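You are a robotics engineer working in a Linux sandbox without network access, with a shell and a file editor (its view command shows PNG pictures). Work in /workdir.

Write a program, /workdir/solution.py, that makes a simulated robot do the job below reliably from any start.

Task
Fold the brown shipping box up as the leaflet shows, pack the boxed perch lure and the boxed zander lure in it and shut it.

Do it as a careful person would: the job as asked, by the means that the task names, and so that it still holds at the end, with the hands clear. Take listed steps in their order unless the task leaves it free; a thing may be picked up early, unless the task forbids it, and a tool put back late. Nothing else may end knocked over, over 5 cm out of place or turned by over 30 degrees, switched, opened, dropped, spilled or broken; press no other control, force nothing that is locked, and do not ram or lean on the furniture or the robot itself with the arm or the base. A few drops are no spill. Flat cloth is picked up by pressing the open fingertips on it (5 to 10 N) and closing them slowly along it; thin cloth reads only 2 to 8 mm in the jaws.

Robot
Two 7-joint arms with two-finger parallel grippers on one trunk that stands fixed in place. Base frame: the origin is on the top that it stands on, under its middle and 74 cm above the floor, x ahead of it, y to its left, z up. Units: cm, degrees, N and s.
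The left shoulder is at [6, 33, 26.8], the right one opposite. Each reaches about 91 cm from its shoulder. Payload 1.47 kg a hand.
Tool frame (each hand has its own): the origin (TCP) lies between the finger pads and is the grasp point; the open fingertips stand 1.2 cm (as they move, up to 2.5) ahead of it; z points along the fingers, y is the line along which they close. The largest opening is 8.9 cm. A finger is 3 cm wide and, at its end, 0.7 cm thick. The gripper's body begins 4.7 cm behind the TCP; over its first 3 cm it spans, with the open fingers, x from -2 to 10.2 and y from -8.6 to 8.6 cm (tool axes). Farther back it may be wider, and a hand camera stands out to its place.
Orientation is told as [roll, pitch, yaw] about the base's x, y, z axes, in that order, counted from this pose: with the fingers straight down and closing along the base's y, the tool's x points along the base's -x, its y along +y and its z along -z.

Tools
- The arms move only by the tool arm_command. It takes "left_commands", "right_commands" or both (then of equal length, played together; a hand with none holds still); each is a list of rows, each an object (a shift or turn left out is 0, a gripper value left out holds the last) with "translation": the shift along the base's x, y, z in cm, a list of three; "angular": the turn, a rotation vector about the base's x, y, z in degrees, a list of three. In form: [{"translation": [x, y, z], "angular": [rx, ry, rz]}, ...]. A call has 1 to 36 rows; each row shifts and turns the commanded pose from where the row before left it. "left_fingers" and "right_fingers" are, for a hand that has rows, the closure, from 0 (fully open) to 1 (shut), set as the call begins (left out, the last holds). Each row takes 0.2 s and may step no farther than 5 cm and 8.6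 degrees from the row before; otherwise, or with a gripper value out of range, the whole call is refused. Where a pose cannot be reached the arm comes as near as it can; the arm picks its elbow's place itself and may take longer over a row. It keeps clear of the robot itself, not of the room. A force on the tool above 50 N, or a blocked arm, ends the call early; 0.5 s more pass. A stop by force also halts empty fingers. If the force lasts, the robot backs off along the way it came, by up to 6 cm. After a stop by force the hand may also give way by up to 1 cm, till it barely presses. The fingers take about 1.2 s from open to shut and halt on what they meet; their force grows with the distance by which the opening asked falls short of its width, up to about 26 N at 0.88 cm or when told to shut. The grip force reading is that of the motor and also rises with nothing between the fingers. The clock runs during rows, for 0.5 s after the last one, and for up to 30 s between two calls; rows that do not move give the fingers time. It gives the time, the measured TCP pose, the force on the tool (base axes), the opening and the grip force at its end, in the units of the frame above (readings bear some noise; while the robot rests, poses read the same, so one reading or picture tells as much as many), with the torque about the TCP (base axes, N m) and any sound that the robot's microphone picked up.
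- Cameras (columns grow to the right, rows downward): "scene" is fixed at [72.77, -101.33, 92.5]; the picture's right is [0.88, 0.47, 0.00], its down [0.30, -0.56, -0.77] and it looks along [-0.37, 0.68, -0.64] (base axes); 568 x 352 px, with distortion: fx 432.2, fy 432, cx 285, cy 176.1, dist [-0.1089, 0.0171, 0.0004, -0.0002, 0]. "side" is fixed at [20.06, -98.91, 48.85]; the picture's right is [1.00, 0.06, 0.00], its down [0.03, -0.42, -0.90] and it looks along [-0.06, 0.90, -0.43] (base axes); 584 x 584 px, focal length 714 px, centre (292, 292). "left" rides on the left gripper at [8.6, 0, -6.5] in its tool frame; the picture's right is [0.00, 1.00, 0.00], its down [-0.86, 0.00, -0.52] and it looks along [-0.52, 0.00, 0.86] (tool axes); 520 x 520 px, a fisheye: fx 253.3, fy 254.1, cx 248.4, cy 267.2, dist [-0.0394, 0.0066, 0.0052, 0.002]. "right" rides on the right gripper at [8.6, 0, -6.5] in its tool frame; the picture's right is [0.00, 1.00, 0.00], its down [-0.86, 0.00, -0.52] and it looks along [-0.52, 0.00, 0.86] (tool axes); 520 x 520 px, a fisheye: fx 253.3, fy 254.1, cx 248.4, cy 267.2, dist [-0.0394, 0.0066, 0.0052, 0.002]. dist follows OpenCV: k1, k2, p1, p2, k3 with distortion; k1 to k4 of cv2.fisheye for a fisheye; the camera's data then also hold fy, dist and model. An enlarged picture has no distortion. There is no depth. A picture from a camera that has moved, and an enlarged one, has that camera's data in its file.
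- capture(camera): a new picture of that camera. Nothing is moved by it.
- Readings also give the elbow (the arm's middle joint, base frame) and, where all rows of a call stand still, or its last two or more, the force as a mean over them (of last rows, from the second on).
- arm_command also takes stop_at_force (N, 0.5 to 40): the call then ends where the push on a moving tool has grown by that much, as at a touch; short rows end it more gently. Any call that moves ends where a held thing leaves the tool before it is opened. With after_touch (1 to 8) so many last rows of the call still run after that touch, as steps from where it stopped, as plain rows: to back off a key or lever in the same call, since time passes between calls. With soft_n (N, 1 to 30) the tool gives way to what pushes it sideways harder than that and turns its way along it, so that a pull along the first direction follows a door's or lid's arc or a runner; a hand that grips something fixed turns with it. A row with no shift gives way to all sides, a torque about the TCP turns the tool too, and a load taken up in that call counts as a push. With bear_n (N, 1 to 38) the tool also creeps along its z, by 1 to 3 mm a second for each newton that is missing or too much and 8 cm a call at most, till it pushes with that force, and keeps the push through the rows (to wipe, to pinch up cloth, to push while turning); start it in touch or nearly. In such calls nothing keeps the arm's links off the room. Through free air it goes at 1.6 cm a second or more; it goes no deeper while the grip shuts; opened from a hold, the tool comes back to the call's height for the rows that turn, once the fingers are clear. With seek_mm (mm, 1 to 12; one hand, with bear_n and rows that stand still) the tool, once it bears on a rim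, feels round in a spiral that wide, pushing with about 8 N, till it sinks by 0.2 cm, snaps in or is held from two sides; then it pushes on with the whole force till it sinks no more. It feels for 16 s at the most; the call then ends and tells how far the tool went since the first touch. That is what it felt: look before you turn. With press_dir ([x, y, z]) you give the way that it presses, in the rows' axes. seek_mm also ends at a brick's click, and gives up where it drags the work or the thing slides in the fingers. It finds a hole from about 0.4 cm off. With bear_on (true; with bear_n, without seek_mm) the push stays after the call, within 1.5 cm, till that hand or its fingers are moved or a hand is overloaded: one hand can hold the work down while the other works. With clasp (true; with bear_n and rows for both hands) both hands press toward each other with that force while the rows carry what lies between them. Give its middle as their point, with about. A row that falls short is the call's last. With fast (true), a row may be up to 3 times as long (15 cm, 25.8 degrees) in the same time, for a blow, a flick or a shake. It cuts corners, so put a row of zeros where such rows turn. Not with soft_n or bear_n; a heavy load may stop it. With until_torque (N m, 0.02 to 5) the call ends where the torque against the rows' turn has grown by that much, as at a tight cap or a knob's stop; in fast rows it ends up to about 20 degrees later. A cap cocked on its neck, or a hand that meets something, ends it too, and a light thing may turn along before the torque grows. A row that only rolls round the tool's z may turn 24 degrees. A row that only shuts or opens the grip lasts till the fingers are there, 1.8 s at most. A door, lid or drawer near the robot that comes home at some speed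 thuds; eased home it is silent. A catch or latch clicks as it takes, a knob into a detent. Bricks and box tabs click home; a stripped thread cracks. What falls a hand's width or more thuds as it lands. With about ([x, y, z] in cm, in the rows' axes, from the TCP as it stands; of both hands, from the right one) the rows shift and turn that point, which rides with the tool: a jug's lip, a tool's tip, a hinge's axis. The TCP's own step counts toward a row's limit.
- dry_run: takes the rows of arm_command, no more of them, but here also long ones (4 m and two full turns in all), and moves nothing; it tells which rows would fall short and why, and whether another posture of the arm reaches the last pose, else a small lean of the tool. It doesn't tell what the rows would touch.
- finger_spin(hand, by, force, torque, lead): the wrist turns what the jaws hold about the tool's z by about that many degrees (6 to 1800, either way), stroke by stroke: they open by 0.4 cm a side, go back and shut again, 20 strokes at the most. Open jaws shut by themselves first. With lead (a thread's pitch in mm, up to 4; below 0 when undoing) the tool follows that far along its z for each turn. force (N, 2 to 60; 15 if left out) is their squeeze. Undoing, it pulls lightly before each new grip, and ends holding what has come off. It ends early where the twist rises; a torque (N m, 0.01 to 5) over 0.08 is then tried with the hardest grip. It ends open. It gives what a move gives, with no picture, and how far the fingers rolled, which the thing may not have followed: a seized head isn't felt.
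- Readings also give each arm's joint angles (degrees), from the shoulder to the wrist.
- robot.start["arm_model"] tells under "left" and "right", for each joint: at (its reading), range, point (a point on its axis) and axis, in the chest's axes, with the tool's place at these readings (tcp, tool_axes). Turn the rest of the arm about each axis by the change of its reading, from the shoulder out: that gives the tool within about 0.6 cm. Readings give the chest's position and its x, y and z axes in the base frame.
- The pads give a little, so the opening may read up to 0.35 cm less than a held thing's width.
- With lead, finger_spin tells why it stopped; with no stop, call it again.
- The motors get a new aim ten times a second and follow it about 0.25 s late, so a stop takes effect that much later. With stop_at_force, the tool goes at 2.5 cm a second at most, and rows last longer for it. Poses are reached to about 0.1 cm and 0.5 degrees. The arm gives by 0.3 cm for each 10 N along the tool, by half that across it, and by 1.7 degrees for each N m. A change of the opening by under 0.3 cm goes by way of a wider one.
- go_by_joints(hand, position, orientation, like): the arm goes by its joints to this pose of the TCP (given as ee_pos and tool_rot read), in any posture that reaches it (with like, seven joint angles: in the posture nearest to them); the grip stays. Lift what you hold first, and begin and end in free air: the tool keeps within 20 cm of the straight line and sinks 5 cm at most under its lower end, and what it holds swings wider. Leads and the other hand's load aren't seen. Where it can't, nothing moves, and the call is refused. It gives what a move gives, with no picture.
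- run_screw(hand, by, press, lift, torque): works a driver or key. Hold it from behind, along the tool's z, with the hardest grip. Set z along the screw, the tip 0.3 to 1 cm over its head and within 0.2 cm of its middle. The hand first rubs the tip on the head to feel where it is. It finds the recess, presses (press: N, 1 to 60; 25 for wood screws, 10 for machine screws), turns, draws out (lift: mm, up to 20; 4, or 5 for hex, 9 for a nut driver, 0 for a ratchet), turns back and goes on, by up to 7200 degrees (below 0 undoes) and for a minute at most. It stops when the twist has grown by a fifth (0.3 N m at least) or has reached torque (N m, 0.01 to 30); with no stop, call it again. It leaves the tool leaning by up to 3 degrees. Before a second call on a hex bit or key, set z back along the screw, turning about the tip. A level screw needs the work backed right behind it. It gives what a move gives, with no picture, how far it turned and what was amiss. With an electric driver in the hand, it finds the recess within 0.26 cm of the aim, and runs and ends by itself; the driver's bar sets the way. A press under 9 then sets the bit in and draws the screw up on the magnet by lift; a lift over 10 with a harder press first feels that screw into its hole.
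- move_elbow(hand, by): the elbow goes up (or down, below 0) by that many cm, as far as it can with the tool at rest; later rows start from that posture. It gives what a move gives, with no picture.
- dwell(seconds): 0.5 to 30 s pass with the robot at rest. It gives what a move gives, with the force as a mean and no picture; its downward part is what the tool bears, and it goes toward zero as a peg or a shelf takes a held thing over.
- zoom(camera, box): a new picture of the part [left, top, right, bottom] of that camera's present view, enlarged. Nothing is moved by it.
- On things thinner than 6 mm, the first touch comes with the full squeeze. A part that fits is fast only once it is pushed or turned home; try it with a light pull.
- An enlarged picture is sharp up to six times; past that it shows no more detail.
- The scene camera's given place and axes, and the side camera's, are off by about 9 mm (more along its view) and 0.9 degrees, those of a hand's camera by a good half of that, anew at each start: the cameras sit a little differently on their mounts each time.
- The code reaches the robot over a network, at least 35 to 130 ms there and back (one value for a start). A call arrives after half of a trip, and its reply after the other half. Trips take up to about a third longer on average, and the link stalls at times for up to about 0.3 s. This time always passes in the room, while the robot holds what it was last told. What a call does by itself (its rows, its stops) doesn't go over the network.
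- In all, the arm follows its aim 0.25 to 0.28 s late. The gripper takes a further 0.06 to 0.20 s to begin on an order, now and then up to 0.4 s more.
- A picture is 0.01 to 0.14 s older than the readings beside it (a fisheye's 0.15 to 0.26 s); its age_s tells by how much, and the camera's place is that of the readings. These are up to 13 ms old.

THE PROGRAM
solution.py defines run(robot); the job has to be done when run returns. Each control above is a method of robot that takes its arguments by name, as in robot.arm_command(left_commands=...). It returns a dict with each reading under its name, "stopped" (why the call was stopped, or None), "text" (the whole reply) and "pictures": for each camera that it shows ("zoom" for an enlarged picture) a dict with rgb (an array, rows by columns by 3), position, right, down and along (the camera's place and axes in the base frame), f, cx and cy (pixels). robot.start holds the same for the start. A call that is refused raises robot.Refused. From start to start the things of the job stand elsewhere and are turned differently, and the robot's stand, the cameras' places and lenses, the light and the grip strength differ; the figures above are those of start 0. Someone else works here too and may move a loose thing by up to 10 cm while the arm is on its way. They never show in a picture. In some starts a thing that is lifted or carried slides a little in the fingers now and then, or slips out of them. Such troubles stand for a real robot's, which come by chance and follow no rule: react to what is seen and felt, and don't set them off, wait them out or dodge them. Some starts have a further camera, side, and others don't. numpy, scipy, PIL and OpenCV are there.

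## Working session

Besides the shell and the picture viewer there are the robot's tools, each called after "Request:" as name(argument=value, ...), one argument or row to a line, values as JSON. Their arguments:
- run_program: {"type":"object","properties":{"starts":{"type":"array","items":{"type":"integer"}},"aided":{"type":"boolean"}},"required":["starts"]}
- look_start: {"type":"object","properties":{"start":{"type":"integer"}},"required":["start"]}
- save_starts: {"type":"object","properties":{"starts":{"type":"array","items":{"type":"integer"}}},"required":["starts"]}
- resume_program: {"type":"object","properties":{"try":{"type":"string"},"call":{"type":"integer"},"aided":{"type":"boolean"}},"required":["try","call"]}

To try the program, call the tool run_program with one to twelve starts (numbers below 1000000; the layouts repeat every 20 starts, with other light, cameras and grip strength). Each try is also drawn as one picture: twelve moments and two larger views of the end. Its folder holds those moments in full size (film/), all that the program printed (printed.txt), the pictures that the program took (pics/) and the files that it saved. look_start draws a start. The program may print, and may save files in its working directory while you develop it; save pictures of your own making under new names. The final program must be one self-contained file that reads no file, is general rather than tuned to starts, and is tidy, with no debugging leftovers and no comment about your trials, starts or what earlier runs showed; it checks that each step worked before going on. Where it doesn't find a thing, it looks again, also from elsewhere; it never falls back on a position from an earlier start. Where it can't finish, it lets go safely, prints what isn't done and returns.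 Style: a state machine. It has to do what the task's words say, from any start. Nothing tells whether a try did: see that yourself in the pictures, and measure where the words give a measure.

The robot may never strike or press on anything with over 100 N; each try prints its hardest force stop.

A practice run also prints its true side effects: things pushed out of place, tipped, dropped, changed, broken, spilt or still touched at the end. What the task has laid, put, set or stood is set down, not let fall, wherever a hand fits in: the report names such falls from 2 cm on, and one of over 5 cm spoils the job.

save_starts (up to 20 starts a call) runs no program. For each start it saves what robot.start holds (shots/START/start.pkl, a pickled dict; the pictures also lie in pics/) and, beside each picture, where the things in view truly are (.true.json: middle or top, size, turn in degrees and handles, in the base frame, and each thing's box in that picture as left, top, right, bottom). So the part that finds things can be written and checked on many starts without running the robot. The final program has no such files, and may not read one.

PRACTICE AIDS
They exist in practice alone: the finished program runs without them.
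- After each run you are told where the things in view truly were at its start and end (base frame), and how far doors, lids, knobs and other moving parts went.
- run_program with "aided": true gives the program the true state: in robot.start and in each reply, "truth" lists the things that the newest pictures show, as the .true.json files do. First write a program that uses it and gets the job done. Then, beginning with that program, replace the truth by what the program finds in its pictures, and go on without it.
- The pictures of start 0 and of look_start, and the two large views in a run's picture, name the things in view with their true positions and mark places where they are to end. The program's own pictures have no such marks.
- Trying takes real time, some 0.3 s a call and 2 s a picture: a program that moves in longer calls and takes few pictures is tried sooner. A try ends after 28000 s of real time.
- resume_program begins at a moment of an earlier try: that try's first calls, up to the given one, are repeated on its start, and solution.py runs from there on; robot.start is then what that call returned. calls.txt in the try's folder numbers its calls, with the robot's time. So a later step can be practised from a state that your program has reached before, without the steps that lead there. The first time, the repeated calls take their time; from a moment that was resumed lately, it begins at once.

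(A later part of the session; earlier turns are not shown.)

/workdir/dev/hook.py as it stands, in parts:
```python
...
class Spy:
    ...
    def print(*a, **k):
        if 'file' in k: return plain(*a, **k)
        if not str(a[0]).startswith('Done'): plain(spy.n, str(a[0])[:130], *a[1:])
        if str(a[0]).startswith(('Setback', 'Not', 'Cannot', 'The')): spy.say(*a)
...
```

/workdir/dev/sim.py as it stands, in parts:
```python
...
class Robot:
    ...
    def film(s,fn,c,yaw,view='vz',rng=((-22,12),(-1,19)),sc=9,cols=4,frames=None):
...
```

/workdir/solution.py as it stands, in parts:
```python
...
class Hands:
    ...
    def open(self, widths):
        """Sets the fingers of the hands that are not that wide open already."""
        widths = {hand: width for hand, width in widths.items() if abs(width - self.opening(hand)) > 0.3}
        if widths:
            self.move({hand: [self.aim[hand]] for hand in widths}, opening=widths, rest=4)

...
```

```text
Done: raise the left side.
Done: raise the right side.
Done: fold the right back ear in.
Done: fold the left back ear in.
Done: fold the left front ear in.
Done: fold the right front ear in.
Done: roll the front wall over.
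Done: lock the front wall.
Done: crease the right wing.
Done: crease the flap.
Done: crease the left wing.
Done: raise the back wall.
Done: pack the perch lure.
Done: pack the zander lure.
Done: shut the lid.
The box is folded, packed and shut.

start 1022: the program ran to its end; ended at 1146 s after 577 calls; force stops 0; side effects: none; picture: runs/085_start1022/film.png
truly, at the start (base frame, cm): brown shipping box middle [21.5, -2.6, 0.2], turned 113.0 degrees; boxed perch lure middle [18.7, 31.3, 1.9], turned -89.0 degrees; brown shipping box inside top [21.3, -2.7, 0.3], turned 113.0 degrees; boxed zander lure middle [27.3, 31.3, 1.9], turned -89.0 degrees; brown shipping box inner wall middle [36.6, 3.9, 0.2], turned to 0.0 degrees (shut 90.0, open 0.0); brown shipping box wall top middle [33.5, 2.6, 0.2], turned to 0.0 degrees (shut 90.0, open 0.0); brown shipping box front wall middle [30.4, 1.2, 0.2], turned to -0.0 degrees (shut 90.0, open 0.0); brown shipping box left front ear middle [34.9, -10.4, 0.2], turned to -0.0 degrees (shut 90.0, open 0.0); brown shipping box right front ear middle [25.1, 12.5, 0.2], turned to -0.0 degrees (shut 90.0, open 0.0); brown shipping box left side middle [26.4, -14.1, 0.2], turned to -0.0 degrees (shut 90.0, open 0.0); boxed roach lure middle [35.9, 31.4, 1.9], turned -89.0 degrees; brown shipping box right side middle [16.6, 8.8, 0.2], turned to -0.0 degrees (shut 90.0, open 0.0); order board middle [26.5, 31.3, 0.6], turned -89.0 degrees; brown shipping box back wall middle [12.6, -6.5, 0.2], turned to -0.0 degrees (shut 90.0, open 0.0); brown shipping box left back ear middle [17.9, -17.7, 0.2], turned to 0.0 degrees (shut 90.0, open 0.0); brown shipping box right back ear middle [8.1, 5.1, 0.2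], turned to 0.0 degrees (shut 90.0, open 0.0)
truly, at the end (base frame, cm): brown shipping box middle [36.0, -2.4, 0.2], turned -176.0 degrees; boxed perch lure middle [35.7, 0.1, 1.3], turned 4.0 degrees; brown shipping box inside top [36.0, -2.6, 0.3], turned -176.0 degrees; boxed zander lure middle [36.1, -6.1, 1.3], turned -176.0 degrees; brown shipping box wall top middle [35.5, 3.9, 6.3], turned to 82.0 degrees (shut 90.0, open 0.0); brown shipping box lid middle [36.0, -3.2, 6.3], turned to 91.3 degrees (shut 90.0, open 0.0); brown shipping box lid flap middle [35.6, 3.1, 3.8], turned to 88.5 degrees (shut 90.0, open 0.0); brown shipping box inner wall middle [35.6, 3.5, 3.3], turned to 97.3 degrees (shut 90.0, open 0.0); brown shipping box front wall middle [35.5, 4.2, 3.2], turned to 89.6 degrees (shut 90.0, open 0.0); brown shipping box left front ear middle [42.0, 4.3, 3.2], turned to 89.6 degrees (shut 90.0, open 0.0); brown shipping box right front ear middle [29.1, 3.5, 3.2], turned to 89.6 degrees (shut 90.0, open 0.0); brown shipping box back wall middle [36.4, -9.2, 3.2], turned to 87.9 degrees (shut 90.0, open 0.0); brown shipping box left back ear middle [42.8, -8.4, 3.2], turned to 89.5 degrees (shut 90.0, open 0.0); brown shipping box right back ear middle [29.9, -9.2, 3.2], turned to 89.5 degrees (shut 90.0, open 0.0); brown shipping box left lid wing middle [44.9, -2.2, 4.1], turned to 90.7 degrees (shut 90.0, open 0.0); brown shipping box left side middle [45.4, -1.8, 3.2], turned to 89.6 degrees (shut 90.0, open 0.0)
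truly, parts that move: brown shipping box inner wall turns from 90 (shut) to 0 (open) degrees: 0 at the start, 0 to 109.5 on the way, 97.3 at the end; brown shipping box wall top turns from 90 (shut) to 0 (open) degrees: 0 at the start, 0 to 98.2 on the way, 82 at the end; brown shipping box front wall turns from 90 (shut) to 0 (open) degrees: -0 at the start, -0 to 90.4 on the way, 89.6 at the end; brown shipping box left front ear turns from 90 (shut) to 0 (open) degrees: -0 at the start, -48.4 to 148.8 on the way, 89.6 at the end; brown shipping box right front ear turns from 90 (shut) to 0 (open) degrees: -0 at the start, -52.7 to 150.8 on the way, 89.6 at the end; brown shipping box left side turns from 90 (shut) to 0 (open) degrees: -0 at the start, -0 to 152.1 on the way, 89.6 at the end; brown shipping box right side turns from 90 (shut) to 0 (open) degrees: -0 at the start, -0 to 153.4 on the way, 89.4 at the end; brown shipping box back wall turns from 90 (shut) to 0 (open) degrees: -0 at the start, -1.1 to 90.4 on the way, 87.9 at the end
Done: raise the left side.
Done: raise the right side.
Done: fold the right front ear in.
Done: fold the left front ear in.
Done: fold the left back ear in.
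Done: fold the right back ear in.
Done: roll the front wall over.
Done: lock the front wall.
Done: crease the flap.
Done: crease the right wing.
Done: crease the left wing.
Done: raise the back wall.
Setback: the left arm cannot go there.
Done: pack the perch lure.
Done: pack the zander lure.
Done: shut the lid.
The box is folded, packed and shut.

start 1024: the program ran to its end; ended at 1086 s after 546 calls; force stops 0; side effects: none; picture: runs/085_start1024/film.png
truly, at the start (base frame, cm): brown shipping box middle [28.8, -12.2, 0.2], turned 89.0 degrees; boxed perch lure middle [20.7, 21.9, 1.9], turned -90.0 degrees; brown shipping box inside top [28.6, -12.2, 0.3], turned 89.0 degrees; boxed zander lure middle [29.3, 22.0, 1.9], turned -90.0 degrees; boxed roach lure middle [37.9, 22.0, 1.9], turned -90.0 degrees; brown shipping box inner wall middle [45.2, -12.4, 0.2], turned to -0.0 degrees (shut 90.0, open 0.0); brown shipping box wall top middle [41.9, -12.3, 0.2], turned to -0.0 degrees (shut 90.0, open 0.0); brown shipping box front wall middle [38.5, -12.3, 0.2], turned to -0.0 degrees (shut 90.0, open 0.0); brown shipping box left front ear middle [37.9, -24.8, 0.2], turned to -0.0 degrees (shut 90.0, open 0.0); order board middle [28.5, 22.0, 0.6], turned -90.0 degrees; brown shipping box right front ear middle [38.1, 0.1, 0.2], turned to -0.0 degrees (shut 90.0, open 0.0); brown shipping box left side middle [28.6, -24.7, 0.2], turned to -0.0 degrees (shut 90.0, open 0.0); brown shipping box right side middle [28.9, 0.2, 0.2], turned to -0.0 degrees (shut 90.0, open 0.0); brown shipping box back wall middle [19.0, -12.1, 0.2], turned to -0.0 degrees (shut 90.0, open 0.0); brown shipping box left back ear middle [19.4, -24.6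, 0.2], turned to 0.0 degrees (shut 90.0, open 0.0); brown shipping box right back ear middle [19.6, 0.3, 0.2], turned to 0.0 degrees (shut 90.0, open 0.0)
truly, at the end (base frame, cm): brown shipping box middle [38.8, -8.4, 0.2], turned 179.0 degrees; boxed perch lure middle [38.9, -6.0, 1.3], turned -1.0 degrees; brown shipping box inside top [38.8, -8.6, 0.3], turned 179.0 degrees; boxed zander lure middle [38.8, -11.9, 1.3], turned 179.0 degrees; brown shipping box wall top middle [38.9, -2.1, 6.3], turned to 81.7 degrees (shut 90.0, open 0.0); brown shipping box lid flap middle [38.9, -2.9, 3.9], turned to 88.7 degrees (shut 90.0, open 0.0); brown shipping box lid middle [38.8, -9.1, 6.4], turned to 91.1 degrees (shut 90.0, open 0.0); brown shipping box inner wall middle [38.9, -2.4, 3.3], turned to 97.6 degrees (shut 90.0, open 0.0); brown shipping box front wall middle [38.9, -1.7, 3.2], turned to 89.6 degrees (shut 90.0, open 0.0); brown shipping box left front ear middle [45.4, -2.1, 3.2], turned to 89.6 degrees (shut 90.0, open 0.0); brown shipping box right front ear middle [32.4, -2.0, 3.2], turned to 89.6 degrees (shut 90.0, open 0.0); brown shipping box back wall middle [38.7, -15.2, 3.2], turned to 87.9 degrees (shut 90.0, open 0.0); brown shipping box left back ear middle [45.2, -14.8, 3.2], turned to 89.5 degrees (shut 90.0, open 0.0); brown shipping box right back ear middle [32.3, -14.7, 3.2], turned to 89.5 degrees (shut 90.0, open 0.0); brown shipping box left lid wing middle [47.8, -8.9, 4.1], turned to 90.4 degrees (shut 90.0, open 0.0); brown shipping box right lid wing middle [30.0, -8.6, 4.1], turned to 92.0 degrees (shut 90.0, open 0.0)
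truly, parts that move: brown shipping box inner wall turns from 90 (shut) to 0 (open) degrees: -0 at the start, -0 to 109.4 on the way, 97.6 at the end; brown shipping box wall top turns from 90 (shut) to 0 (open) degrees: -0 at the start, -0 to 98.1 on the way, 81.7 at the end; brown shipping box front wall turns from 90 (shut) to 0 (open) degrees: -0 at the start, -0 to 90.4 on the way, 89.6 at the end; brown shipping box left front ear turns from 90 (shut) to 0 (open) degrees: -0 at the start, -54 to 152.1 on the way, 89.6 at the end; brown shipping box right front ear turns from 90 (shut) to 0 (open) degrees: -0 at the start, -49 to 151 on the way, 89.6 at the end; brown shipping box left side turns from 90 (shut) to 0 (open) degrees: -0 at the start, -0 to 153.8 on the way, 89.8 at the end; brown shipping box right side turns from 90 (shut) to 0 (open) degrees: -0 at the start, -0 to 152.3 on the way, 89.4 at the end; brown shipping box back wall turns from 90 (shut) to 0 (open) degrees: -0 at the start, -0.3 to 90.4 on the way, 87.9 at the end
Done: raise the right side.
Done: raise the left side.
Done: fold the right front ear in.
Done: fold the left front ear in.
Done: fold the left back ear in.
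Done: fold the right back ear in.
Done: roll the front wall over.
Done: lock the front wall.
Done: crease the right wing.
Done: crease the flap.
Done: crease the left wing.
Done: raise the back wall.
Done: pack the perch lure.
Done: pack the zander lure.
Done: shut the lid.
The box is folded, packed and shut.
```

```bash
cd /workdir; cmp solution.py tmp/bak/final085.py && echo same; ls runs/085_start1012 runs/085_start1012/film; ls runs/085_start1012/pics | tail -30; python3 -c "
from PIL import Image; print(Image.open('runs/085_start1012/film.png').size)"
```

```text
same
runs/085_start1012:
calls.txt
film
film.png
pics
printed.txt
solution.py

runs/085_start1012/film:
00_0s.png
01_43s.png
02_84s.png
03_141s.png
04_205s.png
05_285s.png
06_409s.png
07_563s.png
08_782s.png
09_918s.png
10_1075s.png
11_1229s.png
601_left.json
601_left.png
602_right.json
602_right.png
611_left.json
611_left.png
612_right.json
612_right.png
614_left.json
614_left.png
624_left.json
624_left.png
625_right.json
625_right.png
630_left.json
630_left.png
631_right.json
631_right.png
639_left.json
639_left.png
640_right.json
640_right.png
646_left.json
646_left.png
647_right.json
647_right.png
665_left.json
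665_left.png
666_right.json
666_right.png
(1280, 1000)
```

View /workdir/runs/085_start1012/film.png

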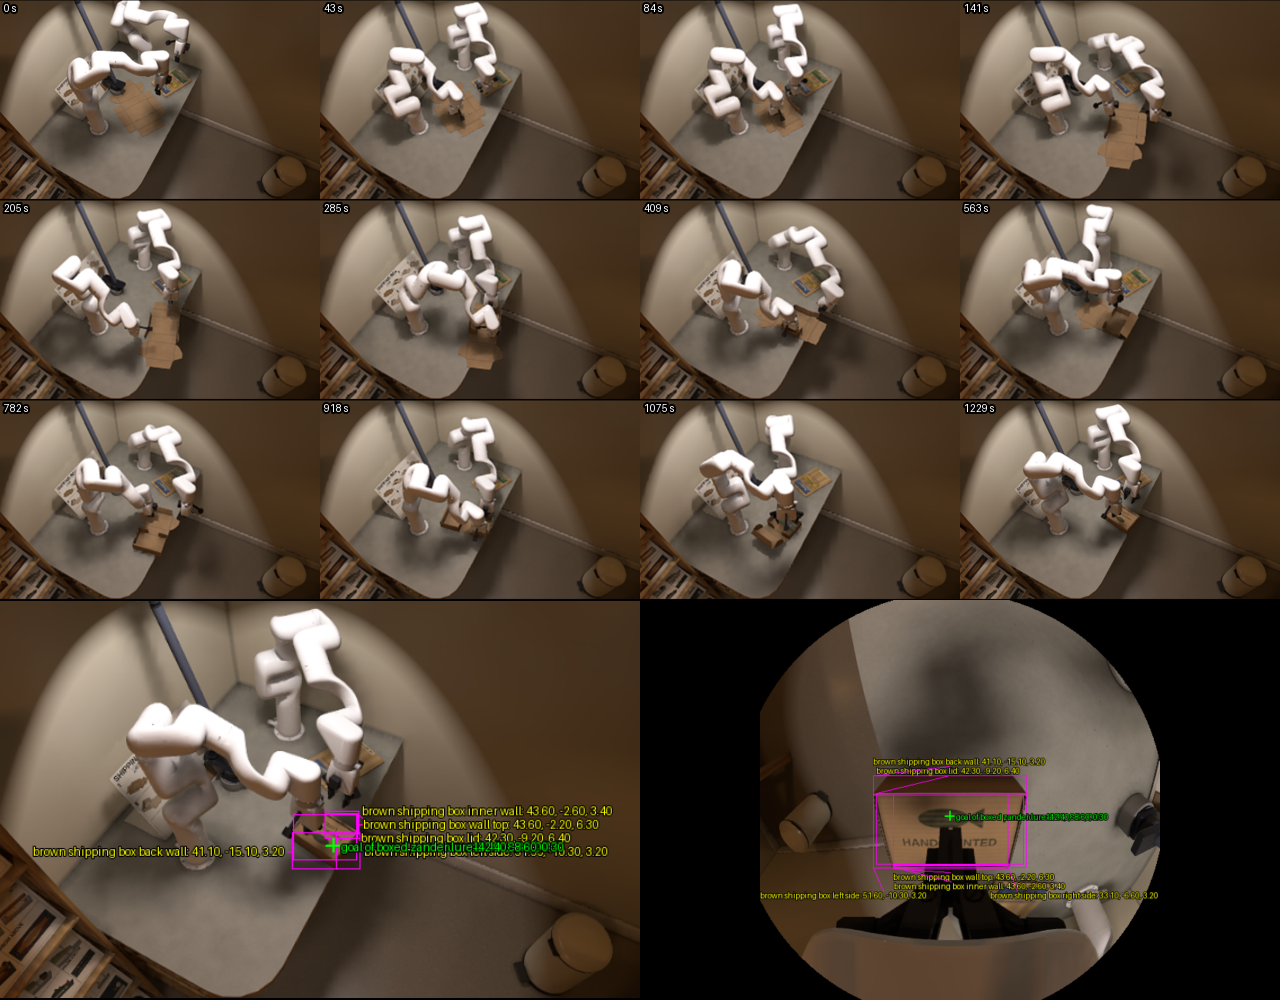

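```bash
cd /workdir; python3 - <<'P'
from PIL import Image, ImageDraw
import glob,os
S=[1012,1013,1014,1015,1016,1017,1018,1019,1020,1021,1022,1024]
W=Image.new('RGB',(4*400,3*400))
for i,s in enumerate(S):
    im=Image.open(f'runs/085_start{s}/film.png').convert('RGB'); 
    c=im.crop((760,600,1160,1000)); ImageDraw.Draw(c).text((5,5),str(s),fill=(255,255,255)); W.paste(c,(i%4*400,i//4*400))
W.save('tmp/ends085.png')
fs=sorted(glob.glob('runs/085_start1012/pics/*.png'))[-16:-4]
W=Image.new('RGB',(4*400,3*400))
for i,f in enumerate(fs):
    c=Image.open(f).convert('RGB').resize((400,400)); ImageDraw.Draw(c).text((5,5),os.path.basename(f),fill=(255,255,255)); W.paste(c,(i%4*400,i//4*400))
W.save('tmp/pre1012.png')
P
for s in 1019 1020; do echo == $s; grep -n -i "left the tool\|thud\|stopped" runs/085_start$s/calls.txt | cut -c1-200 | tail -8; done; head -3 runs/085_start1020/calls.txt | cut -c1-200; grep -il "thud\|fell\|fall" runs/085_start*/printed.txt runs/085_start*/calls.txt
```

```text
== 1019
== 1020
1 3.5 s go_by_joints
2 5.4 s go_by_joints
3 6.8 s go_by_joints
```

View /workdir/tmp/pre1012.png

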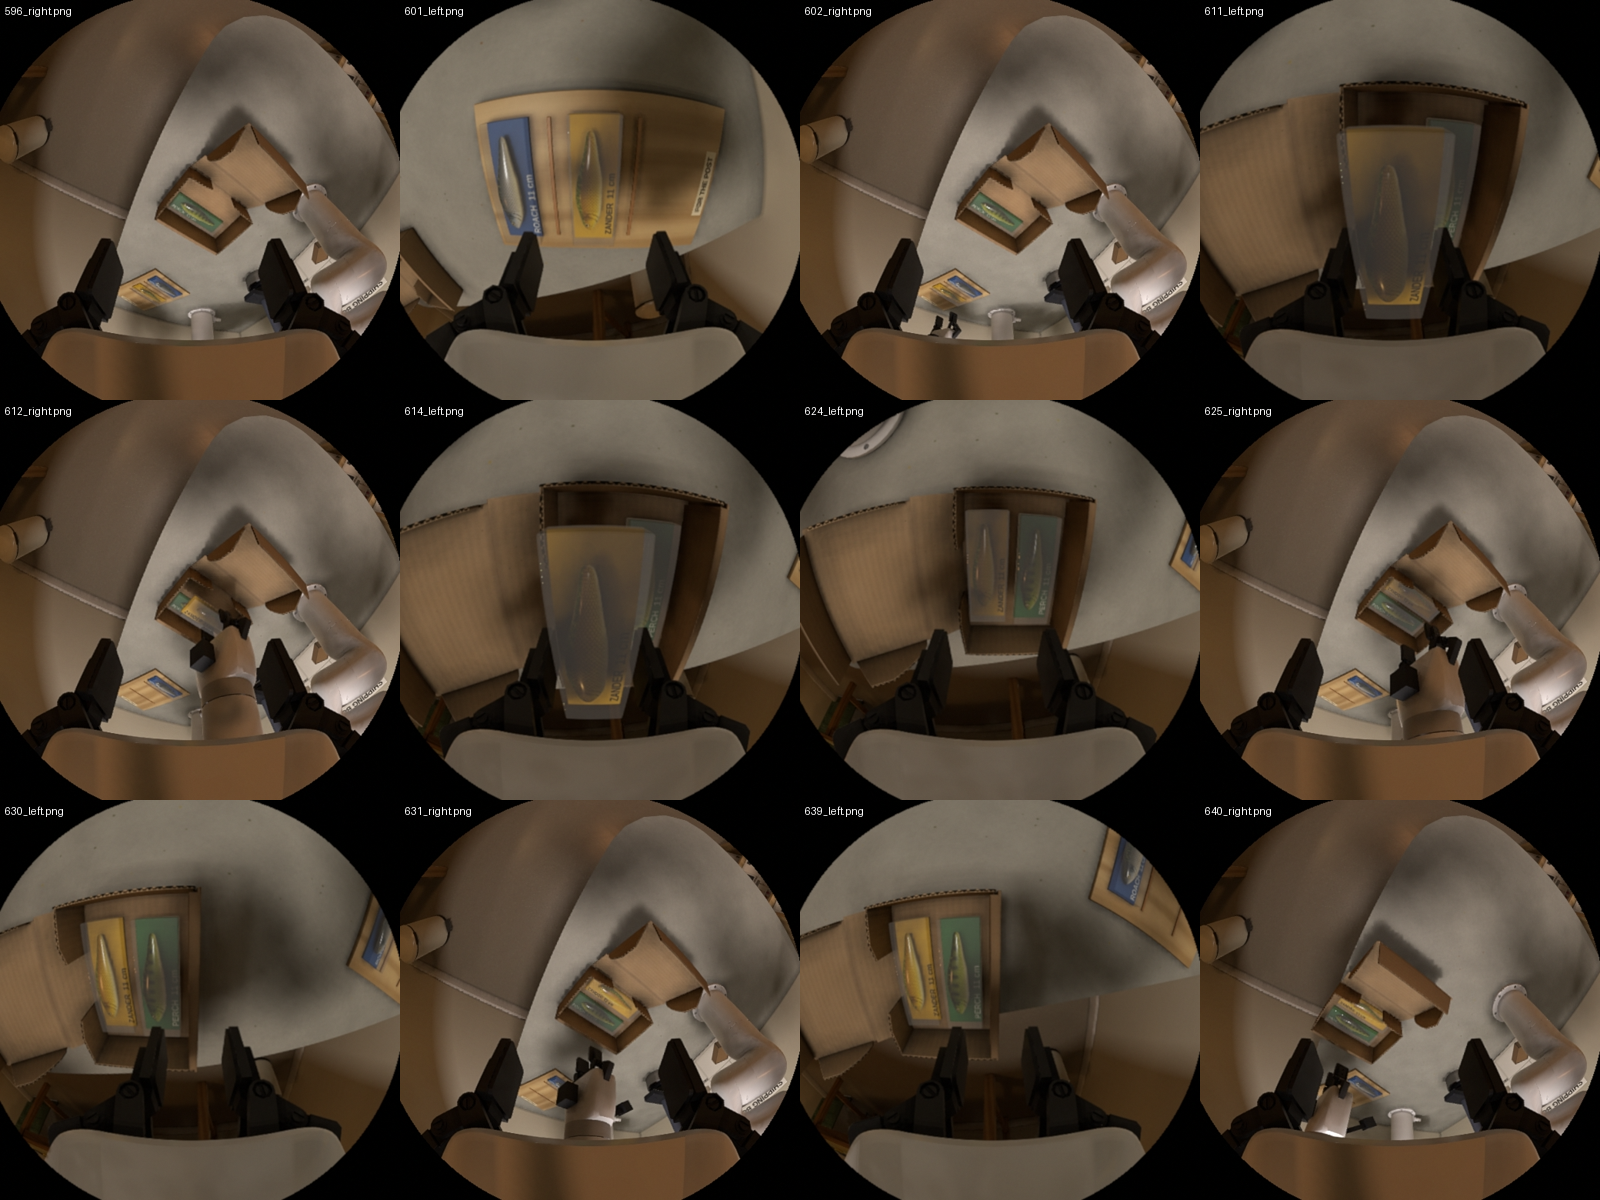

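View /workdir/tmp/ends085.png

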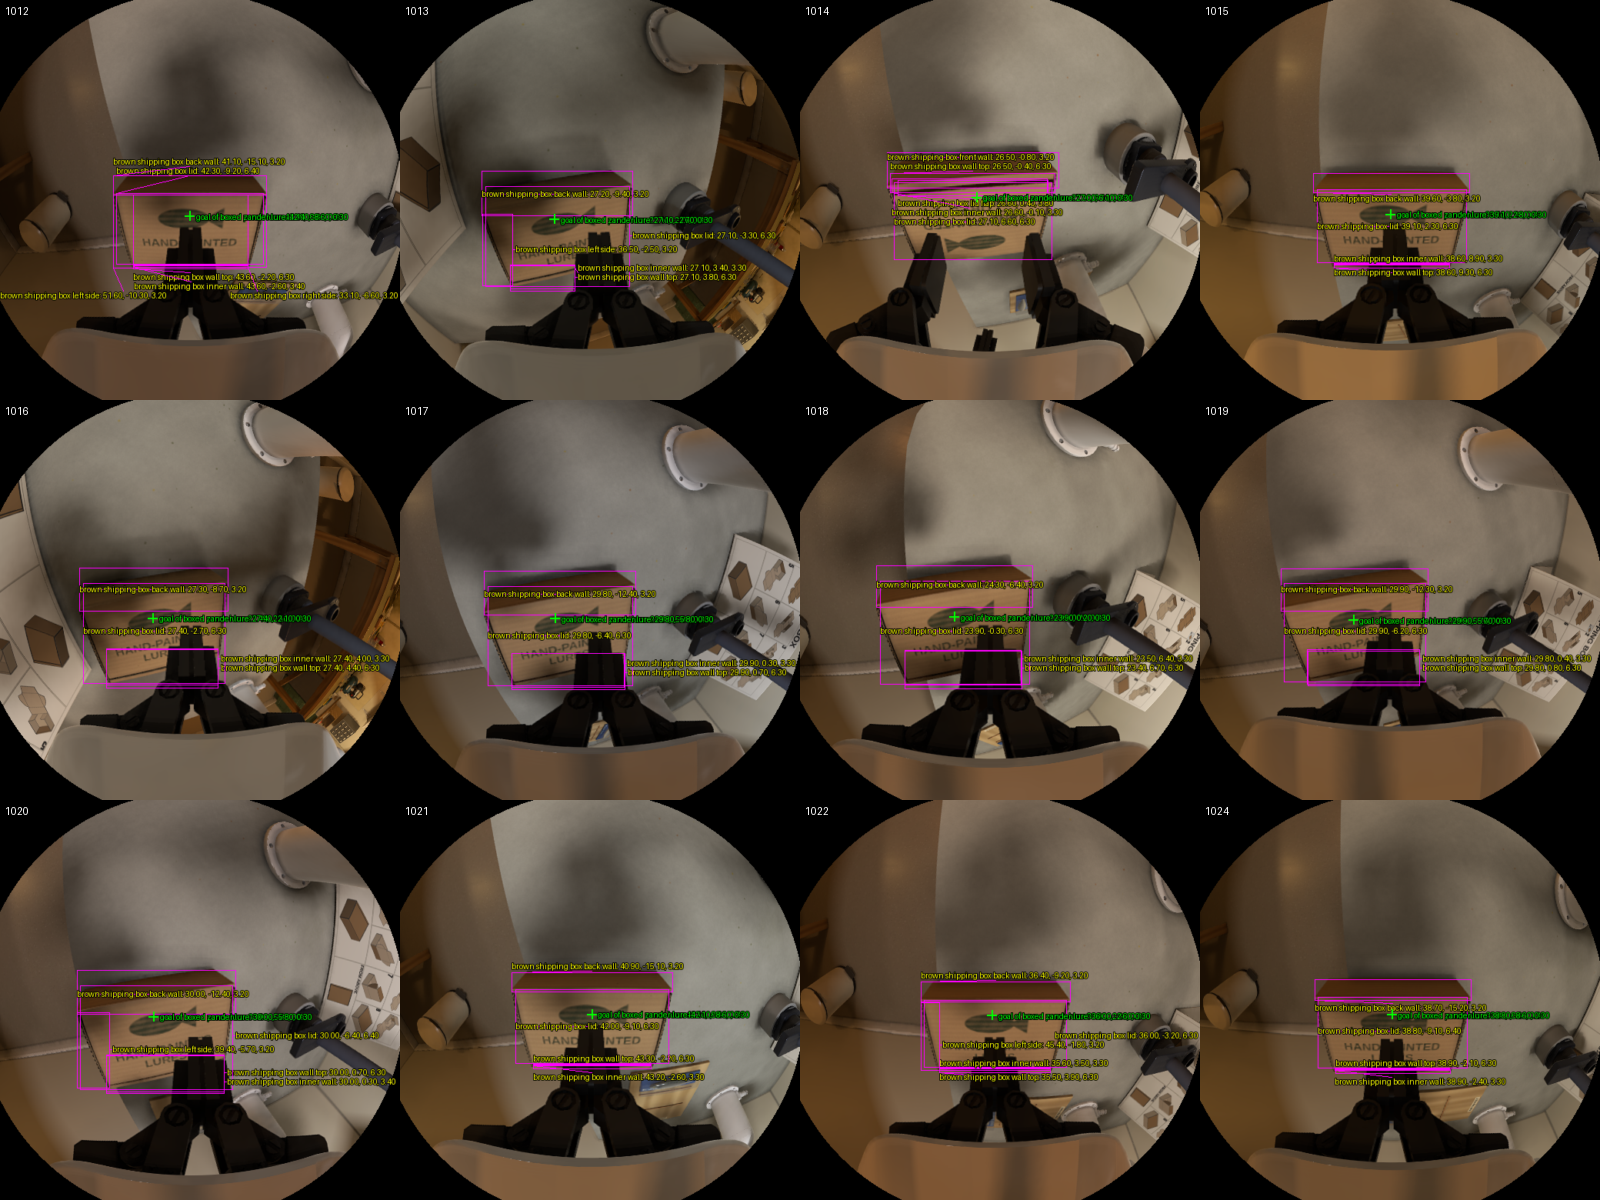

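```bash
cd /workdir; sed -n 1,40p solution.py; echo ...; grep -n -i -E "open\(['\"]|pickle|truth|debug|todo|trial|earlier run|start [0-9]|import os|import time" solution.py; python3 -m pyflakes solution.py 2>&1 | head; grep -n "print(" solution.py; grep -n "def lock_front" -A62 solution.py; grep -n "on its way down" -B14 solution.py; grep -n "^def pick_case" -A22 solution.py
```

```text
"""Folds the brown shipping box, packs the perch and the zander lure and shuts the lid.

Lengths are in cm, angles in degrees, forces in N; a pose is a 4 x 4 matrix.
The box's own axes: x to its right side, y to its back wall, z up, from the middle of its floor.
"""
import itertools
import math
import re
from collections import Counter
from contextlib import suppress
from dataclasses import dataclass, field, replace
from functools import cache, partial

import cv2
import numpy as np
from scipy import ndimage, sparse
from scipy.sparse.csgraph import dijkstra
from scipy.spatial import cKDTree
from scipy.spatial.transform import Rotation

X, Y, Z = np.eye(3)


class Setback(Exception):
    """A step did not go as planned; the job looks again and carries on from what it sees."""
    hands = ()


class OutOfReach(Setback):
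    """The robot would not take one of these hands where it was sent."""
    problem = 'cannot go there'

    def __init__(self, hands):
        super().__init__(f'the {" or ".join(hands)} arm {self.problem}')
        self.hands = list(hands)


class Bump(OutOfReach):
    """An arm ran into something on its way."""
    problem = 'ran into something'
...
python3.13: No module named pyflakes
640:    def footprint(self, margin=0.):
1054:    things, walled = box.footprint(3) | board.footprint(3), np.sign(board.place[1])
1060:    table = hull(bare & (outward <= end) | board.footprint())
1065:    room.low, room.leaning = signed_distance(board.footprint()), -0.42 * walled * X
1636:        others = [signed_distance(box.footprint()), self.room.low, self.room.tall - 4, self.room.walls, self.posts - 2,
1899:                print(f'Setback: {setback}.')
1904:                print(f'Cannot go on: {reason}.')
1933:        board = box and self.eyes.best(self.eyes.search(Thing('box', BOARD), pictures, ~box.footprint(1)), pictures, 0)
2032:        self.room.low = signed_distance(self.board.footprint() | lure.footprint(1) & ~inside)
2099:            print(f'The hands could not be cleared: {setback}.')
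2101:        print(f'Not done: {"; ".join(left)}.' if left else 'The box is folded, packed and shut.')
2106:        print(f'{"Done" if self.is_done(step) else "Not done yet"}: {step.name}.')
1186:def lock_front(crew, u, way, holder, firmly):
1187-    """Takes the curled strip between the jaws, stands it up, squeezes it and presses the tabs into their slots.
1188-
1189-    Done `firmly`, the gripper's base first bends the narrow wall top flat, which lets the tabs reach down further.
1190-    """
1191-    def astride(r, z, lean):
1192-        tip = vec(u, -6.65 - r, z)
1193-        return turn(X, lean, tip) @ finger(tip + 2.25 * Y, way * X, opening=4.5)
1194-
1195-    def at(z):
1196-        return finger(vec(u, -6.3, z), way * X)
1197-
1198-    def tilted(z):
1199-        return finger(vec(u, -6.3, z), way * X, -38, corner=-1)
1200-
1201-    r = 2 + WALL * cos_sin(crew.angle('front wall'))[0]
1202-    way_in = [astride(r, 4.3, 42), astride(0.3, 4.3, 42), astride(0.3, 3.6, 28), astride(0.3, 1.5, 0)]
1203-    crew.begin(astride(r, 11, 42), backed(holder), opening=4.5)
1204-    crew.hold(holder, 22)
1205-    crew.lower(WORKER, way_in[0])
1206-    crew.work(*way_in[1:], step=0.4, angle=3)
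1207-    if firmly:
1208-        crew.work(at(1.5), tilted(1.9), step=0.4, angle=3)
1209-        crew.press(tilted(0.9), 34)
1210-        crew.work(tilted(1.9), step=0.4)
1211-        crew.wait(0.5)
1212-        crew.work(at(1.5), step=0.4, angle=3)
1213-    crew.work(at(0.7), step=0.3, rest=2)
1214-    try:
1215-        crew.pinch(at(0.7), 0.6, 1.3)
1216-    except Setback:
1217-        # The strip would catch on jaws that rose straight up, and lift the box.
1218-        crew.work(*way_in[::-1], opening=4.5, step=0.4, angle=3)
1219-        raise
1220-    # The helper stays just above the floor, which keeps the box from rising with the jaws if the tabs do not catch.
1221-    crew.let_up(holder, 1)
1222-    # Opened under load, the pads draw the inner wall down, so that its tabs dip into the slots.
1223-    crew.work(at(0), step=0.15, rest=2)
1224-    crew.work(at(0), opening=3, rest=4)
1225-    crew.work(at(12))
1226-    crew.move({HELPER: [backed(holder)]})
1227-    crew.work(at(12), opening=0, rest=3)
1228-    crew.work(at(7), step=1.5)
1229-    crew.work(at(5.8), step=0.15, rest=3)
1230-    crew.work(at(13))
1231-
1232-
1233-def raise_back(crew, u, holder):
1234-    """Takes the lid by a wing and swings it up with the back wall; the wing pivots a little between the pads."""
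1235-    start = max(crew.angle('back wall'), 0)
1236-
1237-    def at(angle, back=0):
1238-        pinch = apply(turn(X, angle, vec(0, 6.65, 0.15)), vec((8.97 * u, 18.9, 3.3)))[0]
1239-        return backed(finger(pinch, -Y, 0.75 * angle - 20), back - 1.8)
1240-
1241-    crew.begin(at(start, 11), backed(holder), opening=2.6)
1242-    crew.hold(holder, 22)
1243-    crew.lower(WORKER, at(start))
1244-    crew.pinch(at(start), 0.1, 0.8)
1245-    crew.work(*map(at, np.linspace(start, 88, 22)))
1246-    crew.wait(4)
1247-    crew.work(*map(at, np.linspace(88, 52, 8)))
1248-    crew.work(at(52), opening=2.6, rest=3)
1486-    def angle(self, panel):
1487-        return self.thing.angles.get(panel, 0)
1488-
1489-    def begin(self, *poses, opening=0, helper_opening=0):
1490-        self.moments, self.openings = [np.array(poses)], (opening, helper_opening if len(poses) > 1 else WIDEST)
1491-
1492-    def move(self, ways, **_):
1493-        self.moments += side_by_side([ways.get(role, [pose]) for role, pose in zip((WORKER, HELPER), self.moments[-1])])
1494-
1495-    def work(self, *poses, opening=None, **options):
1496-        return self.move({WORKER: poses}, opening=None if opening is None else {WORKER: opening}, **options)
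1497-
1498-    def lower(self, role, pose):
1499-        if self.move({role: [pose]}, step=1, stop_at_force=6):
1500:            raise Setback('a hand met something on its way down')
1297:def pick_case(crew, way, grip):
1298-    pose = case_grip(way, grip)
1299-    crew.begin(shift(9 * Z) @ pose, opening=6.8)
1300-    crew.lower(WORKER, pose)
1301-    crew.pinch(pose, CASE[1] - 0.6, CASE[1] + 0.6)
1302-    crew.work(shift(6 * Z) @ pose, step=1)
1303-
1304-
1305-def put_case(crew, way, edge=CASE[1] / 2, lean=0, ahead=0, grip=GRIPS[0], slid=0):
1306-    """Sets a case down on its back edge, the hand leaning clear of the front wall or of the case before it.
1307-
1308-    It comes down `ahead` of its place, to miss the nearer wall.
1309-    """
1310-    def at(y, z, lean=lean):
1311-        return shift(vec(-slid, y, z)) @ turn(X, -lean) @ shift(-CASE[1] / 2 * Y) @ case_grip(way, grip)
1312-
1313-    crew.begin(at(edge - ahead, 9, 0))
1314-    crew.work(at(edge - ahead, 7.5), angle=4)
1315-    crew.lower(WORKER, at(edge - ahead, 4))
1316-    crew.work(at(edge - ahead, 1.4), at(edge, 0.9), at(edge, -0.5), step=0.15, stop_at_force=2)
1317-    down = shift(crew.shortfall()) @ at(edge, -0.5)
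1318-    crew.work(down, opening=CASE[1] + 0.8, rest=4)
1319-    crew.work(backed(down, 3), step=0.5)
```

```bash
cd /workdir; python3 - <<'P'
from PIL import Image, ImageDraw
import glob,os
W=Image.new('RGB',(8*200,8*200))
k=0
for s in (1019,1020):
    fs=sorted(glob.glob(f'runs/085_start{s}/pics/*.png'))[-42:-10]
    for f in fs:
        c=Image.open(f).convert('RGB').crop((60,20,460,420)).resize((200,200)); ImageDraw.Draw(c).text((3,3),f'{s} '+os.path.basename(f)[:-4],fill=(255,255,255)); W.paste(c,(k%8*200,k//8*200)); k+=1
W.save('tmp/pre1019.png')
P
```

```text
(no output)
```

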